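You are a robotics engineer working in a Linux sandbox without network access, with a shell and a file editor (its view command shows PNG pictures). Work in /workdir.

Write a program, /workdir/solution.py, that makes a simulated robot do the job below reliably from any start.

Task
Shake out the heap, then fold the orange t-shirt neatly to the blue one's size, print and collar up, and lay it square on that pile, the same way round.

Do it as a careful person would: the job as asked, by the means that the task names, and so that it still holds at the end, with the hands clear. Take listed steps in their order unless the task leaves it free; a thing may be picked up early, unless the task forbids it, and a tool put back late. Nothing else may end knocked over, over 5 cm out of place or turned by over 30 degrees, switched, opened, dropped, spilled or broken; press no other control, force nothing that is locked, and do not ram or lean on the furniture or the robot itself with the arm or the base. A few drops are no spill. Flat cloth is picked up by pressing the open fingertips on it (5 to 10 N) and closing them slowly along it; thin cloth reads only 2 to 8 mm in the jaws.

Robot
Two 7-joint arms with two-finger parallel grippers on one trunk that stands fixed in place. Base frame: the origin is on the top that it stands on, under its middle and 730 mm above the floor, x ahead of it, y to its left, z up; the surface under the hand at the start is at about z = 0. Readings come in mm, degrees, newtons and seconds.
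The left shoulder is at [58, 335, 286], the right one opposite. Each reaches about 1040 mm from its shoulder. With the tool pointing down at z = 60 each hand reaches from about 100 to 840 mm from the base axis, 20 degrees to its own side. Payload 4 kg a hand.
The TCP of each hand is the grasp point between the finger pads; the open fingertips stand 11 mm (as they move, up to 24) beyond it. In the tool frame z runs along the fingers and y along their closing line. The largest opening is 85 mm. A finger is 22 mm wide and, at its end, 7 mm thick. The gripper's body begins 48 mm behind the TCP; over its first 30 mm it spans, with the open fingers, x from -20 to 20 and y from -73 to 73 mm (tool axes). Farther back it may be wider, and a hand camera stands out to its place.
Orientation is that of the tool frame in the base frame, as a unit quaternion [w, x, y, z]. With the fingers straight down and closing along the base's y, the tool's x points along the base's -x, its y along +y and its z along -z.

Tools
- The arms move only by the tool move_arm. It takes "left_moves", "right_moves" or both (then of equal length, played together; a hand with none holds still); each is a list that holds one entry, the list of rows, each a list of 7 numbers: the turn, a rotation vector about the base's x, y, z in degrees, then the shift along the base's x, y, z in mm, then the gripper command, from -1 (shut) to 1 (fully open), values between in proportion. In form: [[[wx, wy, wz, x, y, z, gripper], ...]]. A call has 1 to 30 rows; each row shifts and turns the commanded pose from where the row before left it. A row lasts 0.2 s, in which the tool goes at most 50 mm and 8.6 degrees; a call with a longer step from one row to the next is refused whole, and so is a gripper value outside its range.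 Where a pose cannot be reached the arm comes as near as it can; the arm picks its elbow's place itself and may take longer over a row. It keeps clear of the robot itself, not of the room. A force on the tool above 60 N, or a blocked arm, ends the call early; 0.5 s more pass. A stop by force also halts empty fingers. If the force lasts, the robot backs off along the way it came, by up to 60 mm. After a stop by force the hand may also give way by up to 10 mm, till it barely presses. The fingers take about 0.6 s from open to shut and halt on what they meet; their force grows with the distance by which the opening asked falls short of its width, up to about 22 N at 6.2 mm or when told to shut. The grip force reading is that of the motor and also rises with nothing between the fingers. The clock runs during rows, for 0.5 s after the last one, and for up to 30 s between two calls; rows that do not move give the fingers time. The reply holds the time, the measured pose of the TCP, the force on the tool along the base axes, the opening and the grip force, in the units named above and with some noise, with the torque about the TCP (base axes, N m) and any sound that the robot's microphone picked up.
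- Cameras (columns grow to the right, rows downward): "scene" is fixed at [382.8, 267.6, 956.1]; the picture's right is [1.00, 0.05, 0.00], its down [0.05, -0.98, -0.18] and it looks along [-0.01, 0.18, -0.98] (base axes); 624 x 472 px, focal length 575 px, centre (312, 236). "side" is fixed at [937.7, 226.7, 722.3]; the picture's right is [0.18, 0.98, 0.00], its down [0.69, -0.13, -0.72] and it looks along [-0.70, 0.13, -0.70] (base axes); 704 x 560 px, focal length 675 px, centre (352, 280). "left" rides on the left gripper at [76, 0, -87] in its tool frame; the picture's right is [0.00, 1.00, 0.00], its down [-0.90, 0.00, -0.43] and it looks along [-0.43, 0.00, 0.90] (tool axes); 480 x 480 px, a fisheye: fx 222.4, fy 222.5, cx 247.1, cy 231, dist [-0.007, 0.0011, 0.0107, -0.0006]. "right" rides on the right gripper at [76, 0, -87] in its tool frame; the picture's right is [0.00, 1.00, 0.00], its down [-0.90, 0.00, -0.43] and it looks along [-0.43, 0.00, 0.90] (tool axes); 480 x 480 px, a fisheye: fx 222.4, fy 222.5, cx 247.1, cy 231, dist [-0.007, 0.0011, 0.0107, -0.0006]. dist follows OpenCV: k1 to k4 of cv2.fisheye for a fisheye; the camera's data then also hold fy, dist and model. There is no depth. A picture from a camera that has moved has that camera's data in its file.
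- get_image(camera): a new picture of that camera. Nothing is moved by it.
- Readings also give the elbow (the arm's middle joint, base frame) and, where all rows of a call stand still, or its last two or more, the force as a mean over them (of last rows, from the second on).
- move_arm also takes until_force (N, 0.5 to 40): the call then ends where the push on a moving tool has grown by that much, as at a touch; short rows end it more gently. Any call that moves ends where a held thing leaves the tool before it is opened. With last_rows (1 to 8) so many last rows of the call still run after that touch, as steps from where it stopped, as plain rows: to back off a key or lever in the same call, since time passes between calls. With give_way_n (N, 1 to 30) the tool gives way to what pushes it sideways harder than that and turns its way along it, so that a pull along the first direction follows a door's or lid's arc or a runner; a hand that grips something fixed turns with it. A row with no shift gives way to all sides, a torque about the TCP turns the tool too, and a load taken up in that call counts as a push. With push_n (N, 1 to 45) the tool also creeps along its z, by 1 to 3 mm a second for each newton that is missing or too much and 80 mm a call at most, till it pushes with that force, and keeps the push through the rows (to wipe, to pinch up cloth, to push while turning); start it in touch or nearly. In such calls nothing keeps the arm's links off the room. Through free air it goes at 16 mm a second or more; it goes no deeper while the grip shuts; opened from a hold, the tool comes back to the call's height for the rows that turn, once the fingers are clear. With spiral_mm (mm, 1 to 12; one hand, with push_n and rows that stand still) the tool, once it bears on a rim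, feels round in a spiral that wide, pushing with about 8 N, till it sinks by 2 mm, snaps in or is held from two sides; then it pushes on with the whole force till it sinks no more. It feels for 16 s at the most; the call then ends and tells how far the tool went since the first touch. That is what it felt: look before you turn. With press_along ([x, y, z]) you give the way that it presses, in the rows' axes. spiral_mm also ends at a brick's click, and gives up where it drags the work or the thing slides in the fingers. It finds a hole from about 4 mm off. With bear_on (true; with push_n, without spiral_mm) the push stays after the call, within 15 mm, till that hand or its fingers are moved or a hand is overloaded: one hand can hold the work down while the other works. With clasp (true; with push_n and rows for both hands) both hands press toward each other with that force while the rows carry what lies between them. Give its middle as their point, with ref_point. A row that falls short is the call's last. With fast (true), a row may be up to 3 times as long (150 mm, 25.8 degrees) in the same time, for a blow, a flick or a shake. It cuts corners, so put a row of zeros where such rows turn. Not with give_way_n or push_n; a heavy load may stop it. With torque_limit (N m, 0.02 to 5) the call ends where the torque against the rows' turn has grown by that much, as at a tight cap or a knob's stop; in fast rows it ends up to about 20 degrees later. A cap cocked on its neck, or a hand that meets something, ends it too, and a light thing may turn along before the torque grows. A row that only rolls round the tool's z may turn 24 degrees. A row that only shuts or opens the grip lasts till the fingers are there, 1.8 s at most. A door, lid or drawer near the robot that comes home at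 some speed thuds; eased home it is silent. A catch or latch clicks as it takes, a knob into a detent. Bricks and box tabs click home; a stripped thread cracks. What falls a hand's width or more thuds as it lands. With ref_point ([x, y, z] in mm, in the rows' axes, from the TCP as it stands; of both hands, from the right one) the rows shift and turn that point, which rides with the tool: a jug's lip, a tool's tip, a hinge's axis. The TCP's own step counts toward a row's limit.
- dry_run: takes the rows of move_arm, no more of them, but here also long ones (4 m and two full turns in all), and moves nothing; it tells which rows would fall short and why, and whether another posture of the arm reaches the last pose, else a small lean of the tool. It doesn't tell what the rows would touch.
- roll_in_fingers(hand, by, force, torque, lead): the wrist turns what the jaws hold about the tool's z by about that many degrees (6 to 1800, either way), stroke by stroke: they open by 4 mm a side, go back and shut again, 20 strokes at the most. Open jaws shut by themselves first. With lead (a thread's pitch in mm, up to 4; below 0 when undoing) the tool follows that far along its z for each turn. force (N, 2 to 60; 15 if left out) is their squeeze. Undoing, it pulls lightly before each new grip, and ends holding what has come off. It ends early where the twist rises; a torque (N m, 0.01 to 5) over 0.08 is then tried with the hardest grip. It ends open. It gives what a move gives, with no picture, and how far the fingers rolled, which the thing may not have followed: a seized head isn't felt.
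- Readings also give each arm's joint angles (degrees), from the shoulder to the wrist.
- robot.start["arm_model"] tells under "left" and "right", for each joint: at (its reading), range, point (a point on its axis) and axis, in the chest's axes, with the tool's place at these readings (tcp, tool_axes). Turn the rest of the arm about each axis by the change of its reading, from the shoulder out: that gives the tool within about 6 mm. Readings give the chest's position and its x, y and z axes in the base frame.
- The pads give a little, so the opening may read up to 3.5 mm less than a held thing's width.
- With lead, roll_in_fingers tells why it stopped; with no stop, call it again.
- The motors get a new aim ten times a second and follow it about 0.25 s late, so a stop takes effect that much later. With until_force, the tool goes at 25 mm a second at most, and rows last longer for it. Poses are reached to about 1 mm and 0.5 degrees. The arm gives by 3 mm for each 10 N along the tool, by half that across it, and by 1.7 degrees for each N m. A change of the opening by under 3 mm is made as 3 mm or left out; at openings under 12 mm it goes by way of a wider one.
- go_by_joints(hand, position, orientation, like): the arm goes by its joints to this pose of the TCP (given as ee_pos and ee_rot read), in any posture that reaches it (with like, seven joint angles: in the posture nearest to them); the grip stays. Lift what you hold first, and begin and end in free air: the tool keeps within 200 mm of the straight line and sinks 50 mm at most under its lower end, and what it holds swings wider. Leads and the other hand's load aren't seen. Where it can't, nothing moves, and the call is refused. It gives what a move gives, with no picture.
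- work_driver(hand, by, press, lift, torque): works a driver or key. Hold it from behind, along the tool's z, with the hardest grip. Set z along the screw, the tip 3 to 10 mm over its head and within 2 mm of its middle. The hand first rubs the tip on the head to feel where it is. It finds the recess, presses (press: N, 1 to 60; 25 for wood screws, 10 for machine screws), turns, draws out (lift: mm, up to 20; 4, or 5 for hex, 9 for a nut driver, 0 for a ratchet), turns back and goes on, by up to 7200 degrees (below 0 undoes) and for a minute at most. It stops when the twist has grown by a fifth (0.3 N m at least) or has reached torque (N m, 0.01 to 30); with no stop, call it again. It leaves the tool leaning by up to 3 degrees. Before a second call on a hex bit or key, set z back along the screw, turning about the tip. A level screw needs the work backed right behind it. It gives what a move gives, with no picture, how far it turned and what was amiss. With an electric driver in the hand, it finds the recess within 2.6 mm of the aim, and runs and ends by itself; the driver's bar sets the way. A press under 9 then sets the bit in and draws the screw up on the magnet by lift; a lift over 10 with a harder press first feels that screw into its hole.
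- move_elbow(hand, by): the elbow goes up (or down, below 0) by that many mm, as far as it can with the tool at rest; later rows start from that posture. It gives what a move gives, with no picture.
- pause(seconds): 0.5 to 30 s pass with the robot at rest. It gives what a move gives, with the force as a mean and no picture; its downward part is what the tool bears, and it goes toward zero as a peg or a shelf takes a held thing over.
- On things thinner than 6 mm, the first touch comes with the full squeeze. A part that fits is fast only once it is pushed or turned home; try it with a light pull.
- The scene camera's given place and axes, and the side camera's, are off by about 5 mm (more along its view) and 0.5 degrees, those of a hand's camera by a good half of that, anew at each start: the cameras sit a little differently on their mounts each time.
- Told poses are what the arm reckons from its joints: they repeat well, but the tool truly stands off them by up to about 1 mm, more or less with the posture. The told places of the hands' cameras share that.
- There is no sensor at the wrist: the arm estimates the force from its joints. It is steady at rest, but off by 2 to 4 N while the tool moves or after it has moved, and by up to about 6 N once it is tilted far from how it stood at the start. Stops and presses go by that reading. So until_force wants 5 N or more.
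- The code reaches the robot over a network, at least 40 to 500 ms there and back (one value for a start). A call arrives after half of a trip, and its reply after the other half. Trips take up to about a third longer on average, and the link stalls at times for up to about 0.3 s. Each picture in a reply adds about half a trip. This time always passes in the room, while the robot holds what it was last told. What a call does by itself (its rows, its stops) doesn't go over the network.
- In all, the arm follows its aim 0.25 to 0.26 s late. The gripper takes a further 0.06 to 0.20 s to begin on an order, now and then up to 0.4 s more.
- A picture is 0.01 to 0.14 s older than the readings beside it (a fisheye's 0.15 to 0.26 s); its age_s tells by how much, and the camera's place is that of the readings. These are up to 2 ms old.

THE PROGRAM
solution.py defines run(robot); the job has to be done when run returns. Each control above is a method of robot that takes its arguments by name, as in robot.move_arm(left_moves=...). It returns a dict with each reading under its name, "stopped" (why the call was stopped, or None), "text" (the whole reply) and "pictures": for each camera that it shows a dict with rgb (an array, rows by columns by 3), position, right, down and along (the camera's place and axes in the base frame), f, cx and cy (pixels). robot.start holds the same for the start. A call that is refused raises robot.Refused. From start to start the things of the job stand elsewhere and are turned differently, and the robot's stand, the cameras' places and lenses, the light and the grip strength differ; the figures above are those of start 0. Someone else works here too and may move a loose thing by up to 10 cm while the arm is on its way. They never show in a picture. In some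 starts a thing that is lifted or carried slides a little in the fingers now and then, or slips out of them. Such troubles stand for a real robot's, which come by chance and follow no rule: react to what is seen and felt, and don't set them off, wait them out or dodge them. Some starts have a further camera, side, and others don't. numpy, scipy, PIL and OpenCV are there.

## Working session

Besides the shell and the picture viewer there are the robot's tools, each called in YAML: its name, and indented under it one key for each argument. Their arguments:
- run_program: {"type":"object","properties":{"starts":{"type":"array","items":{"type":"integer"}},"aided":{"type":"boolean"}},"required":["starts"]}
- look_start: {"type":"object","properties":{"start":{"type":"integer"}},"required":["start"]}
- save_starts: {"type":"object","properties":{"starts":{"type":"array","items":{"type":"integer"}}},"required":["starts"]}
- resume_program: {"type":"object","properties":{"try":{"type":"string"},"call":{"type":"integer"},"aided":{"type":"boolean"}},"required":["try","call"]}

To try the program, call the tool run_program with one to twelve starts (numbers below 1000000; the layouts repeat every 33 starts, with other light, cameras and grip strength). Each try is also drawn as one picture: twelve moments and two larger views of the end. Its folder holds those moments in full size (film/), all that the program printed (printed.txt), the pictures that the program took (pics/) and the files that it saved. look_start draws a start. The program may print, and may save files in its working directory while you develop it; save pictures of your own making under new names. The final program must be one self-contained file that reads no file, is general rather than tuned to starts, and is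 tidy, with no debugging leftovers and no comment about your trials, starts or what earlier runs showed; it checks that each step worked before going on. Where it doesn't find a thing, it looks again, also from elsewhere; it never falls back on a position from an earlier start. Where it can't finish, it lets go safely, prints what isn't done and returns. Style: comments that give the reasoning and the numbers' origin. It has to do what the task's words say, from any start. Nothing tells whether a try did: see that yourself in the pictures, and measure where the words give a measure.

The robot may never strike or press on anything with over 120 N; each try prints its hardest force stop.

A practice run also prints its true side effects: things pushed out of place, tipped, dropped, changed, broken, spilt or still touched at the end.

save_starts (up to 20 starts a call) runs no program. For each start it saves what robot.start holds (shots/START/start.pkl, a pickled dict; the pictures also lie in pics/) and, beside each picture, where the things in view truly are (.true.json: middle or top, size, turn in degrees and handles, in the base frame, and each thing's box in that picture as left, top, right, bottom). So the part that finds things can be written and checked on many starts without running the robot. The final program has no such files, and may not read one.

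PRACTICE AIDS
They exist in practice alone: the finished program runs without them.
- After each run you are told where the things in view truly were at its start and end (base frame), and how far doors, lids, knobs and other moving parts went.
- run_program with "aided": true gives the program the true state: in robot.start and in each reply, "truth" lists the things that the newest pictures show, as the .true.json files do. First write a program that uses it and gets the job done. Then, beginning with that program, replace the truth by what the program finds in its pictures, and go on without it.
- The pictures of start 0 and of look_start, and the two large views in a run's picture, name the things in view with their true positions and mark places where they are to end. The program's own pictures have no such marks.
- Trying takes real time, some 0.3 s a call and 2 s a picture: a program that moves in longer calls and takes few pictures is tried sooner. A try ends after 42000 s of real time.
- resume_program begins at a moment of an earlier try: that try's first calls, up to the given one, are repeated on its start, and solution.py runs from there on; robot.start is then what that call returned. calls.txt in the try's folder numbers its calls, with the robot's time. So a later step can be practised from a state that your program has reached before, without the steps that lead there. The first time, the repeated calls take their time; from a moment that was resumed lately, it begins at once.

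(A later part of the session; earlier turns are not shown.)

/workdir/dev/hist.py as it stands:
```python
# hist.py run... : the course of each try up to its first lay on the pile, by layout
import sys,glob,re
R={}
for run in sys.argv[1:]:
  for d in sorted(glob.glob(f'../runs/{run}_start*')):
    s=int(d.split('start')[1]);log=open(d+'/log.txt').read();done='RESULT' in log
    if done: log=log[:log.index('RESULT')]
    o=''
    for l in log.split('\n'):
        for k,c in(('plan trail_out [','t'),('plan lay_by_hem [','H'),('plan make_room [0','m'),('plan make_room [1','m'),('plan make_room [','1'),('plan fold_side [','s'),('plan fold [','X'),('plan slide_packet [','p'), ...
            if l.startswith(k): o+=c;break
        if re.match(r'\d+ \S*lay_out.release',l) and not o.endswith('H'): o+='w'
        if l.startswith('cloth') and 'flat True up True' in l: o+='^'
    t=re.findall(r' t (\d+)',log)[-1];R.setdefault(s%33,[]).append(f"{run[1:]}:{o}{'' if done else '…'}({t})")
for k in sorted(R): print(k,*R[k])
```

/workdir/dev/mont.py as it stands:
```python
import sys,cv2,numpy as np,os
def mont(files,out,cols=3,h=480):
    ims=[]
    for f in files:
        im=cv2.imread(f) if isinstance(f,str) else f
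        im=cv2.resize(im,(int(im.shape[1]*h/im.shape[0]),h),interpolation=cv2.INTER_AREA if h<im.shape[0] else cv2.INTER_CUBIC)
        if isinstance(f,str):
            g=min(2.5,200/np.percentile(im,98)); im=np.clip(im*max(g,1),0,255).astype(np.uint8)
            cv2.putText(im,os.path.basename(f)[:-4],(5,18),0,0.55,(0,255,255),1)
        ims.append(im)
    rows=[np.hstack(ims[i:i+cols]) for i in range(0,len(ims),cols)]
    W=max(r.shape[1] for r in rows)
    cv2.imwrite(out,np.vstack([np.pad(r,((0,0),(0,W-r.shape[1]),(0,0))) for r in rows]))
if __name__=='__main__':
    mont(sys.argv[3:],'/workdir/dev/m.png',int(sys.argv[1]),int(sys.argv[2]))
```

```bash
cd /workdir; for r in 011 012 013 014; do echo == $r; cat runs/${r}_*/log.txt 2>/dev/null | grep "^SETBACK" | cut -c1-90 | sort | uniq -c | sort -rn; done; cd dev; OMP_NUM_THREADS=1 python hist.py 011 012 013 014 | cut -c1-200
```

```text
== 011
     10 SETBACK the arms have no room for the next step
      7 SETBACK the shirt is not folded neatly
      2 SETBACK a move ended early (out of reach)
== 012
     21 SETBACK the arms have no room for the next step
      2 SETBACK the shirt is not folded neatly
      2 SETBACK the hands have no room to take the folded shirt
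      1 SETBACK the table has no place for the next step
      1 SETBACK a side does not stay folded
== 013
     18 SETBACK the arms have no room for the next step
      6 SETBACK the shirt is not folded neatly
== 014
     20 SETBACK the fingers came down on something else than the shirt
     18 SETBACK the arms have no room for the next step
     18 SETBACK a move ended early (out of reach)
      4 SETBACK the folded shirt does not lie square on the pile
      3 SETBACK forced
      2 SETBACK the shirt is not folded neatly
      2 SETBACK the collar end is tucked under
      2 SETBACK the arms have no room for the last fold
      1 SETBACK the hands have no room to take the folded shirt
      1 SETBACK the fingers hold no cloth
0 12:twwH^HsmmsmXpP(410)
1 11:twwH^HHtwwHsssm1XppP…(622) 12:twwHHssss1XpP(401)
2 13:tH^HsmsmmXpP(442)
3 12:twHsssXpP(263)
4 12:ttwwH^m^m^HtwwwwHsssmsmXpP(691)
5 11:twwHHsmsXpP!(319) 12:ttwH^HmmsssmXpP(427)
6 12:twwHsssXpP!(346) 14:twHsssXpP(295)
7 11:twwHsssmXPpP(374) 14:twwHsssmXpP(357)
8 13:ttH^HssXPpP(397)
9 11:ttwHHHtwwHssmXpP…(560) 12:twwHsssXpP!(299)
10 14:twwHmmtw!t!tw…(460)
11 11:twwH^HHsssXpP!(420) 14:twwH^HsssXP(333)
12 13:tH^m^HmtHssmsmXpP(615)
13 11:twwH^HHsssXpP!(418) 14:twwH^mHssmsm111111!ttwwHHHtwH^mHssmsm111111!ttw…(1264)
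14 13:tHHssX!tHHsssmX!ttH^HHssXpP…(990)
15 11:twHmsmsXpP(316) 12:twH111111!1mHmssmXpP(526)
16 12:ttwwHssXpP(325)
17 11:ttwwwHsssXpP(343) 13:tHsssmXpP(314) 14:twHsssmXpP(323)
18 13:tHssmXpP(313)
19 14:ttwHmHHtwwmH^HHssXpP(759)
20 13:tHsssXpP(298)
21 14:twHsssXpP(266)
22 11:twwH^HssXpP!(322) 12:ttwHsssmXpP(312)
23 13:tHHHttHHsssmX!ttHsssmXpP(903)
24 11:t!t!twwHHHt…(451) 14:t!t!tt!t!t!t!t!t!t!tt!t!t!t!t!t!t!…(787)
25 13:tHsssmXpP(320)
26 14:twwH^HsssmXpP(405)
27 11:twtwwHHHtwwHHH…(529) 12:twwH^Hs!HHsssmXpP(493)
28 11:twwH^HHtwwH^HHtw…(529) 12:twwH^m^m^Hsmsmm1mXppppp!ttwwH^m^HsmsmmXppppp!ttw…(1234) 14:twwH^m^Hsmsm1111mXpP!t!ttwwHssmmsXppppp!tw…(1205)
29 13:ttHsssmXpP(394)
30 14:twwH^HHsssmXpP(443)
31 13:tH^HHsssmXpP(469)
32 13:tHHsssmXpP(424)
```

```bash
cd /workdir; grep -h -B3 "would meet the robot" runs/01[1-4]_*/log.txt | grep -v "^--" | cut -c1-230 | awk 'NR%4!=1' | sort -u -k2,2 -t'|' | head -5; echo; for f in runs/01[0-4]_*/log.txt; do n=$(grep -c "would meet" $f); [ $n -gt 0 ] && echo $f $n; done; grep -h "would meet" runs/01[0-4]_*/log.txt | cut -c1-220 | sort | uniq -c | sort -rn | head -20; grep -h -B2 "would meet the robot" runs/014_start288/log.txt | cut -c1-230 | head -12;  grep -h -B2 "would meet the robot" runs/014_start274/log.txt | cut -c1-230 | head -8
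```

```text
    #q [49,16,23,102,-7,63,4] [7,-27,-8,136,-3,71,-53]
66 lay_out.carry [12] t 174.2 real 1784 | [239,56] z345.5 F[0,0,2] w6.0 | [122,-359] z326.3 F[2,-3,-1] w2.9 
101 lay_out.carry [12] t 264.0 real 2866 | [246,62] z346.0 F[1,-1,-1] w3.1 | [122,-359] z326.7 F[1,0,-1] w2.9 
118 lay_out.carry [11] t 366.7 real 2930 | [260,106] z359.4 F[0,-2,-1] w3.3 | [119,-320] z344.4 F[1,-2,-2] w2.4 
83 lay_out.carry [12] t 218.0 real 2319 | [260,35] z346.9 F[1,-1,0] w3.6 | [124,-368] z322.9 F[0,0,-2] w2.4 

runs/010_start138/log.txt 1
runs/011_start156/log.txt 2
runs/012_start204/log.txt 1
runs/014_start270/log.txt 1
runs/014_start274/log.txt 2
runs/014_start288/log.txt 17
      4     ! right hand out of reach, approached as far as the arm can: row 8 (row 8: the arm would meet the robot's body; short by 34.0 mm and 3.0 degrees)
      3     ! right hand out of reach, approached as far as the arm can: row 8 (row 8: the arm would meet the robot's body; short by 46.0 mm and 4.0 degrees)
      2     ! right hand out of reach, approached as far as the arm can: row 8 (row 8: the arm would meet the robot's body; short by 33.0 mm and 3.0 degrees)
      1     ! right hand out of reach, approached as far as the arm can: row 8 (row 8: the arm would meet the robot's body; short by 57.0 mm and 5.0 degrees)
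      1     ! right hand out of reach, approached as far as the arm can: row 8 (row 8: the arm would meet the robot's body; short by 50.0 mm and 4.0 degrees)
      1     ! right hand out of reach, approached as far as the arm can: row 8 (row 8: the arm would meet the robot's body; short by 45.0 mm and 4.0 degrees)
      1     ! right hand out of reach, approached as far as the arm can: row 8 (row 8: the arm would meet the robot's body; short by 44.0 mm and 4.0 degrees)
      1     ! right hand out of reach, approached as far as the arm can: row 8 (row 8: the arm would meet the robot's body; short by 35.0 mm and 3.0 degrees)
      1     ! right hand out of reach, approached as far as the arm can: row 8 (row 8: the arm would meet the robot's body; short by 35.0 mm and 2.0 degrees)
      1     ! right hand out of reach, approached as far as the arm can: row 8 (row 8: the arm would meet the robot's body; short by 12.0 mm and 0.0 degrees)
      1     ! right hand out of reach, approached as far as the arm can: row 8 (row 8: the arm would meet the robot's body; short by 11.0 mm and 0.0 degrees)
      1     ! right hand out of reach, approached as far as the arm can: row 8 (row 8: the arm would meet the robot's body; short by 10.0 mm and 1.0 degrees)
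      1     ! right hand out of reach, approached as far as the arm can: row 7 (row 7: the arm would meet the robot's body; short by 12.0 mm and 0.0 degrees)
      1     ! right hand out of reach, approached as far as the arm can: row 2 (row 2: the arm would meet the robot's body; short by 26.0 mm and 2.0 degrees)
      1     ! right hand out of reach, approached as far as the arm can: row 13 (row 13: the arm would meet the robot's body; short by 6.0 mm and 2.0 degrees)
      1     ! left hand out of reach, approached as far as the arm can: row 6 (row 6: the arm would meet the other arm; short by 66.0 mm and 9.0 degrees)
      1     ! left hand out of reach, approached as far as the arm can: row 6 (row 6: the arm would meet the other arm; short by 38.0 mm and 6.0 degrees)
      1     ! left hand out of reach, approached as far as the arm can: row 6 (row 6: the arm would meet the other arm; short by 28.0 mm and 4.0 degrees)
22 lay_out.carry [12] t 57.0 real 488 | [308,25] z347.3 F[0,-2,0] w2.9 | [118,-348] z330.6 F[4,-2,-2] w2.4 
    #q [67,11,22,88,-5,82,-14] [-7,-35,6,123,1,94,-12]
    ! right hand out of reach, approached as far as the arm can: row 8 (row 8: the arm would meet the robot's body; short by 34.0 mm and 3.0 degrees)
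--
39 lay_out.carry [12] t 100.2 real 1050 | [305,16] z345.7 F[0,-1,0] w3.6 | [126,-355] z326.1 F[1,-2,-1] w3.6 
    #q [67,11,20,87,-5,82,-10] [-39,-32,-3,123,-3,93,14]
    ! right hand out of reach, approached as far as the arm can: row 8 (row 8: the arm would meet the robot's body; short by 46.0 mm and 4.0 degrees)
--
66 lay_out.carry [12] t 174.2 real 1784 | [239,56] z345.5 F[0,0,2] w6.0 | [122,-359] z326.3 F[2,-3,-1] w2.9 
    #q [90,0,34,99,-1,79,-60] [-36,-32,-1,123,-2,93,12]
    ! right hand out of reach, approached as far as the arm can: row 8 (row 8: the arm would meet the robot's body; short by 45.0 mm and 4.0 degrees)
--
100 lay_out.carry [19] t 315.8 real 2439 | [294,193] z256.1 F[-1,-1,2] w2.1 | [64,-233] z264.8 F[0,1,-1] w2.7 
    #q [66,-3,34,119,2,63,-31] [48,-32,-16,133,-8,78,65]
    ! right hand out of reach, approached as far as the arm can: row 7 (row 7: the arm would meet the robot's body; short by 12.0 mm and 0.0 degrees)
--
118 lay_out.carry [11] t 366.7 real 2930 | [260,106] z359.4 F[0,-2,-1] w3.3 | [119,-320] z344.4 F[1,-2,-2] w2.4 
    #q [74,-3,25,100,0,82,-28] [10,-34,6,121,-1,97,-22]
    ! right hand out of reach, approached as far as the arm can: row 8 (row 8: the arm would meet the robot's body; short by 33.0 mm and 3.0 degrees)
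```

```bash
cd /workdir/dev; cat rp.py lay.py mock.py | cut -c1-260; cat ed.py mk.sh
```

```text
# rp.job(run,start,upto): a Job whose maps are those of a real try
from seq import *
import re,glob
class Rb:
    class Refused(Exception):pass
def job(run,s,upto=999):
    r=Rb();r.start=pickle.load(open(f'../shots/{s%33}/start.pkl','rb'));j=L.Job(r);j.arms.aim=L.PARKED.copy()
    for f in sorted(glob.glob(f'../runs/{run}_start{s}/look_*.pkl')):
        if int(f[-7:-4])>upto: break
        D=load(f);j.scene.add_to_maps(D['V']);j.pile=j.scene.pile or j.pile
    j.D=D;return j
K=3.
px=lambda q:np.rint(np.c_[(800-np.atleast_2d(q)[:,1])/K,(900-np.atleast_2d(q)[:,0])/K]).astype(np.int32)
def chart(j):
    g=np.stack(np.meshgrid(800-K*np.arange(int(1500/K)),900-K*np.arange(int(1100/K))),-1)[...,::-1]
    im=np.full(g.shape[:2]+(3,),255,np.uint8);im[L.lookup(j.scene.table,g)]=(190,220,235);im[L.lookup(j.scene.blue,g)]=(200,100,0);im[L.lookup(j.arms.obstacles[0][0],g)<0]=(255,220,200)
    for b in((60,330),(60,-330),(0,0)):cv2.circle(im,tuple(map(int,px(np.array(b))[0])),int(50/K),(0,0,0),-1)
    return im
import sys,json,pickle,numpy as np,cv2,lib as L
from mock import layout
from mont import mont
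ims=[];out={}
for s in range(33):
    d,t,hd,a,b,u=layout(s);ax=L.toward(hd)
    B=t['folded blue t-shirt'];O=t['orange t-shirt']
    loc=lambda p:L.local(np.array(p[:2],float),0,ax)
    oth={k:(np.rint(loc(v.get('centre',v.get('top',[0,0])))-(b,u)).astype(int).tolist(),v.get('size'),int(L.wrap(v.get('yaw',0)-hd))) for k,v in t.items() if 't-shirt' not in k}
    print(s,hd,int(a),int(b),int(u),'pile',np.rint(loc(B['centre'])-(b,u)),int(L.wrap(B['yaw']+90-hd)),'heap',np.rint(loc(O['centre'])-(b,u)),oth if s<12 else '')
    im=np.full((330,330,3),255,np.uint8);px=lambda q:np.rint(np.c_[165-q[:,1]/4.5,250-q[:,0]/4.5]).astype(np.int32)
    cv2.fillPoly(im,[px(L.placed([(a,u-1200),(b,u-1200),(b,u),(a,u)],0,ax))],(190,220,235))
    cv2.fillPoly(im,[px(L.placed([(b+15,u-1200),(b+300,u-1200),(b+300,u),(b+15,u)],0,ax))],(255,220,200))
    cv2.fillPoly(im,[px(L.placed(np.array([(-1,-1),(1,-1),(1,1),(-1,1)])*(94,114),np.array(B['centre'][:2]),L.toward(B['yaw']+90)))],(200,100,0))
    cv2.circle(im,tuple(map(int,px(np.array([O['centre'][:2]]))[0])),20,(0,120,255),1)
    for q in((60,330),(60,-330),(0,0)):
        c=tuple(map(int,px(np.array([q]))[0]));cv2.circle(im,c,10,(0,0,0),-1)
        if q[0]:cv2.circle(im,c,int(712/4.5),(0,160,0),1);cv2.circle(im,c,int(270/4.5),(0,0,200),1)
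    if s==0: cv2.polylines(im,[px(L.placed(L.SHIRT,np.array([600,400]),L.toward(0)))],True,(0,0,0))
    cv2.putText(im,str(s),(3,25),0,.9,(0,0,0),2);ims.append(im)
mont(ims,'m.png',7,250)
"""Offline stand-in: no physics, only checks rows and renders a scripted cloth."""
import sys,os,pickle,json,time,numpy as np,cv2,importlib.util
from scipy.spatial.transform import Rotation as R
sys.path.insert(0,'/workdir/dev')
spec=importlib.util.spec_from_file_location('L','/workdir/solution.py');L=importlib.util.module_from_spec(spec);spec.loader.exec_module(L)
def layout(s):
    d=pickle.load(open(f'/workdir/shots/{s}/start.pkl','rb'));t={}
    for c in d['pictures']:
        for x in json.load(open(f'/workdir/shots/{s}/pics/000_{c}.true.json'))['things']: t[x['name']]=x
    hd=-45 if s in(6,8,10,15,19,24) else 0 if s in(5,7,9,14,16,18,20,21,32) else 45
    votes=0
    for h in L.HANDS:
        v=L.View(d['pictures'][h]);w,sc=v.laid(0,v.layers['wood'],np.asarray(v.camera['rgb'])[...,0]);votes=votes|((w>0)&(sc>70))
    w=L.main_patch(L.opened(votes>0,30),L.length(L.MAP_XY-L.MIDDLE)<400);q=L.local(L.MAP_XY[w],0,L.toward(hd))
    return d,t,hd,q[:,0].min(),q[:,0].max(),q[:,1].max()
class Mock:
    class Refused(Exception):pass
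    def __init__(s,n,up):
        d,t,hd,a,b,u=layout(n);s.d=d;s.up=up;s.t=0
        b=415+50*round((b-417)/50);a=b-800;s.board=L.placed([(b+5,u-1200),(b+350,u-1200),(b+350,u+50),(b+5,u+50)],0,L.toward(hd));s.table=L.placed([(a,u-1200),(b,u-1200),(b,u),(a,u)],0,L.toward(hd));s.dim=(hd,int(a),int(b),int(u))
        B=t['folded blue t-shirt'];s.B=(np.array(B['centre'][:2]),L.toward(B['yaw']+90))
        O=t['orange t-shirt'];c=np.array(O['centre'][:2]);s.cloth=L.hull(np.vstack([c+85*L.toward(np.arange(0,360,40)),np.array(O['own_corners'])[:,:2]]));s.print=None
        s.p=[np.array(d[h+'_ee_pos']) for h in L.HANDS];s.R=[R.from_quat(np.roll(d[h+'_ee_rot'],-1)) for h in L.HANDS];s.w=[85,85]
        s.hd=[L.azimuth(k,s.p[k][:2])+(2*k-1)*d[h+'_joint angles'][6] for k,h in enumerate(L.HANDS)]
        s.state='heap';s.grab={};s.hist=[];s.trace=[];s.start={**d,**s.reading()}
    def tip(s,k): return s.p[k]+s.R[k].apply([0,0,24.3])
    def reading(s):
        r={'time':round(s.t,1),'stopped':None,'text':''}
        for k,h in enumerate(L.HANDS):
            s.hd[k]+=L.wrap(L.bearing(s.R[k].apply([1,0,0]))-s.hd[k])
            r.update({h+'_ee_pos':s.p[k].round(1).tolist(),h+'_ee_rot':np.roll(s.R[k].as_quat(),1).tolist(),h+'_opening':max(s.w[k],4),h+'_gripper_force':0,h+'_ft_force':[0,0,7*(s.tip(k)[2]<8+42*(np.abs(L.local(s.tip(k)[:2],*s.B))<(100,120)).all())],
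              h+'_joint angles':[0,0,0,0,0,0,(s.hd[k]-L.azimuth(k,s.p[k][:2]))*(2*k-1)],h+'_elbow':L.raised_elbow(k,s.p[k]-s.R[k].apply([0,0,309.5])).tolist()})
        return r
    def pause(s,seconds): s.t+=seconds;return s.reading()
    def go_by_joints(s,**k): raise s.Refused()
    def move_arm(s,left_moves,right_moves,fast=False,**o):
        assert len(left_moves[0])==len(right_moves[0])<=30
        for rows in zip(left_moves[0],right_moves[0]):
            for k,r in enumerate(rows):
                assert np.linalg.norm(r[:3])<=8.6*(3 if fast else 1) and np.linalg.norm(r[3:6])<=50*(3 if fast else 1) and -1<=r[6]<=1,r
                s.p[k]=s.p[k]+r[3:6];s.R[k]=R.from_rotvec(r[:3],degrees=True)*s.R[k];s.w[k]=(r[6]+1)*42.5
                if s.w[k]==0 and k not in s.grab:s.grab[k]=s.tip(k)
            s.t+=.2;h0=list(s.hd);s.reading()
            if s.state in('packet','flat'):
                on=[k for k in(0,1) if k in s.grab and s.state=='packet' or s.w[k]>80 and s.tip(k)[2]<20]
                if on and len(s.grab)<2:
                    k=on[0];c0=s.hist[-1][k][:2];mv=lambda q:L.placed(L.local(q,c0,L.toward(h0[k])),s.tip(k)[:2],L.toward(s.hd[k]));s.cloth=mv(s.cloth);s.o,s.a=mv(s.o),mv(s.o+s.a)-mv(s.o)
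                    if s.print is not None:s.print=mv(s.print)
                    if len(s.cloth)==len(L.SHIRT):s.cloth=L.placed(L.SHIRT,s.o,s.a)
            s.hist.append([s.tip(0),s.tip(1)])
            if s.grab and all(s.w[k]>0 for k in s.grab):s.drop();s.grab={}
        s.t+=.8
        if s.state=='heap' and s.grab and len(s.hist)>9:
            k=list(s.grab)[0]
            if s.tip(k)[2]<25 and s.hist[-8][k][2]>100:
                s.cloth=L.placed([(-20,0),(20,0),(70,-330),(0,-480),(-70,-330)],s.tip(k)[:2],L.unit((s.tip(k)-s.hist[-8][k])[:2]));s.state='cone';s.trace.append(s.cloth)
        return s.reading()
    def drop(s):
        ks=list(s.grab);now=np.mean([s.hist[-2][k] for k in ks],0)[:2];way=L.unit(now-np.mean([s.hist[-7][k] for k in ks],0)[:2]);bar=np.array([(-60,-12),(60,-12),(60,12),(-60,12)])
        if s.state=='cone' and len(ks)==1: s.state='heap';return
        if s.state=='packet' and len(ks)==1:
            if not s.up:
                mv=lambda q:q-2*((q-now)@way)[...,None]*way;s.cloth=mv(s.cloth);s.o=mv(s.o);s.up=True;s.print=L.placed(bar+(0,240),s.o,s.a)
            s.trace.append(s.cloth);return
        if s.state=='cone':
            s.o,s.a=now-way*310,way;sh=L.SHIRT.copy();sh[:,1]=sh[:,1].clip(0,325);s.cloth=L.placed(sh,s.o,s.a);s.state='spread'
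        elif s.state=='packet': s.cloth=L.placed([(-93,75),(93,75),(93,-147),(-93,-147)],now,way);s.o,s.a=now-way*355,way;s.up=True
        elif len(ks)==2 and max(h[0][2] for h in s.hist[-20:])>250:
            e0=(s.grab[0]-s.grab[1])[:2]@L.right_of(s.a);s.o,s.a=now+way*30,-way;e1=(s.tip(0)-s.tip(1))[:2]@L.right_of(s.a)
            s.up^=bool(e0*e1<0);s.cloth=L.placed(L.SHIRT.clip((-205,0),(205,999)),s.o,s.a);s.state='flat'
        else:
            m=(now+np.mean([s.grab[k] for k in ks],0)[:2])/2+5*way;q=L.local(L.resampled(s.cloth,4),m,way);q[:,1]=q[:,1].clip(0,None);s.cloth=L.placed(q,m,way)
            if abs(way@s.a)>.7:
                s.state='packet';s.cloth=L.placed([(-93,0),(93,0),(93,222),(-93,222)],m,way)
                if way@s.a<0: s.a=way;s.o=m-way*205;s.up=not s.up
        s.print=L.placed(bar+(0,240),s.o,s.a) if s.up and s.state!='spread' else None;s.trace.append(s.cloth)
    def get_image(s,camera):
        if camera not in L.HANDS: raise s.Refused()
        k=L.HANDS.index(camera);p=dict(s.d['pictures'][camera]);Q=s.R[k];s.t+=.3
        p.update(position=s.p[k]+Q.apply([76,0,-87]),right=Q.apply([0,1,0]),down=Q.apply([-.9026,0,-.4305]),along=Q.apply([-.4305,0,.9026]))
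        im=np.full((480,480,3),(100,98,88),np.uint8);v=L.View.__new__(L.View);v.camera=p
        box=np.array([(-1,-1),(1,-1),(1,1),(-1,1)]);z=54 if L.length(s.cloth.mean(0)-s.B[0])<60 else 4
        for poly,h,c in((s.table,0,(170,128,80)),(L.placed(box*(90,110),*s.B),36,(55,75,95)),(L.placed(box*(60,12)-(0,80),*s.B),40,(200,190,170)),(s.cloth,z,(165,88,45)),(s.print,z,(200,170,130)),(s.board,131,(190,200,200))):
            if poly is not None:
                q=L.resampled(poly,5);cv2.fillPoly(im,[np.rint(v.project(np.c_[q,np.full(len(q),h)])[0]*8).astype(np.int32)],c,cv2.LINE_8,3)
        p['rgb']=im;return {'pictures':{camera:p},'stopped':None,'text':''}
def stop(*a): raise L.Halt()
def one(n):
    from mont import mont
    d=f'/tmp/mock/000_start{n}';os.makedirs(d,exist_ok=True);os.chdir(d);os.system('rm -f *')
    m=Mock(n%33,n>=33);t=time.time();L.TIME_LIMIT=260;L.Job.let_go=stop;L.run(m)
    im=np.full((330,330,3),255,np.uint8);px=lambda q:np.rint(np.c_[165-q[:,1]/4.5,270-q[:,0]/4.5]).astype(np.int32)
    cv2.fillPoly(im,[px(m.table)],(190,220,235));cv2.fillPoly(im,[px(L.placed(np.array([(-1,-1),(1,-1),(1,1),(-1,1)])*(94,114),*m.B))],(200,100,0))
    cv2.fillPoly(im,[px(m.board)],(255,220,200))
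    for b in((60,330),(60,-330),(0,0)):cv2.circle(im,tuple(map(int,px(np.array([b]))[0])),10,(0,0,0),-1)
    for q,c in zip(m.trace,[(0,160,0),(200,0,200)]+[(0,0,255)]*9):cv2.polylines(im,[px(q)],True,c)
    cv2.putText(im,str(n),(3,15),0,.5,(0,0,0));cv2.imwrite('plan.png',im)
    cs=[l.split()[1][:5]+(l.split()[2] if l.split()[1] in('stack','fold') else '')+':'+l.split()[3]+('*' if l.split()[1][:4]=='fold' and l.split()[2][1:2] in('2','3') else '') for l in open('log.txt') if l.startswith('plan') and ('NO' in l or l.split()[1][:4]!
    print(n,m.dim,'t%.0f cpu%.0f'%(m.t,time.time()-t),*cs,*[l for l in open('log.txt') if 'Error' in l],flush=True)
if __name__=='__main__':
    from multiprocessing import Pool
    ns=eval(sys.argv[1]);Pool(2,maxtasksperchild=1).map(one,ns,1)
    from mont import mont
    mont([cv2.imread(f'/tmp/mock/000_start{n}/plan.png') for n in ns][:36],'/workdir/dev/m.png',6,280)
def ed(p,*pairs):
    p='/workdir/'+p;s=open(p).read()
    for a,b in zip(pairs[::2],pairs[1::2]):
        if isinstance(a,tuple):
            i=s.index(a[0]);j=s.index(a[1],i) if a[1] else len(s);s=s[:i]+b+s[j:]
        else:
            assert a in s,a;s=s.replace(a,b)
    open(p,'w').write(s)
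cd /workdir/dev; OMP_NUM_THREADS=1 python3 mock.py "$1" > /tmp/mock.out 2>&1; sed 's/, -[0-9]*,/,/' /tmp/mock.out | sort -n | uniq -c | cut -c7-190
```

```bash
cd /workdir/dev; OMP_NUM_THREADS=1 python lay.py | cut -c1-90
```

```text
0 45 -339 466 760 pile [-602. -234.] 178 heap [-308. -199.] {}
1 45 -435 360 858 pile [-614. -204.] -179 heap [-376. -160.] {'linen napkin': ([191, -540]
2 45 -337 463 862 pile [-624. -282.] -161 heap [-328. -181.] {}
3 45 -282 516 864 pile [-602. -274.] 154 heap [-332. -214.] {}
4 45 -436 369 803 pile [-590. -217.] -173 heap [-373. -150.] {'linen napkin': ([182, -536]
5 0 -394 426 812 pile [-603. -304.] 166 heap [-331. -227.] {'linen napkin': ([176, -544], 
6 -45 -432 364 875 pile [-627. -250.] 173 heap [-301. -197.] {}
7 0 -388 416 614 pile [-612. -288.] 166 heap [-346. -182.] {'iron heat dial': ([184, -99],
8 -45 -486 319 861 pile [-583. -223.] 177 heap [-395. -165.] {}
9 0 -386 418 806 pile [-610. -182.] -175 heap [-394. -242.] {}
10 -45 -387 414 719 pile [-595. -263.] -177 heap [-376. -226.] {}
11 45 -278 519 907 pile [-619. -231.] -171 heap [-314. -198.] {}
12 45 -441 362 762 pile [-606. -214.] 176 heap [-376. -276.] 
13 45 -435 370 759 pile [-636. -170.] -167 heap [-392. -171.] 
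14 0 -386 422 714 pile [-653. -216.] 171 heap [-339. -205.] 
15 -45 -436 363 756 pile [-629. -204.] -175 heap [-327. -197.] 
16 0 -380 420 756 pile [-632. -174.] 166 heap [-409. -181.] 
17 45 -285 519 707 pile [-622. -158.] -173 heap [-371. -224.] 
18 0 -386 418 708 pile [-636. -274.] -176 heap [-381. -169.] 
19 -45 -486 316 913 pile [-641. -286.] 177 heap [-306. -162.] 
20 0 -384 428 612 pile [-621. -233.] 173 heap [-340. -177.] 
21 0 -396 418 762 pile [-639. -193.] -176 heap [-304. -210.] 
22 45 -336 468 813 pile [-658. -220.] 173 heap [-400. -140.] 
23 45 -285 528 767 pile [-652. -185.] -165 heap [-392. -160.] 
24 -45 -335 468 810 pile [-614. -283.] -146 heap [-325. -253.] 
25 45 -335 462 708 pile [-611. -154.] -180 heap [-305. -196.] 
26 45 -333 466 818 pile [-641. -250.] 163 heap [-317. -148.] 
27 45 -332 465 854 pile [-612. -175.] -163 heap [-307. -163.] 
28 45 -436 366 753 pile [-617. -271.] 151 heap [-295. -170.] 
29 45 -292 513 712 pile [-595. -221.] -161 heap [-387. -165.] 
30 45 -336 472 709 pile [-654. -234.] -175 heap [-332. -173.] 
31 45 -284 521 813 pile [-665. -288.] -175 heap [-305. -169.] 
32 0 -396 412 708 pile [-603. -279.] -154 heap [-397. -196.] 
```

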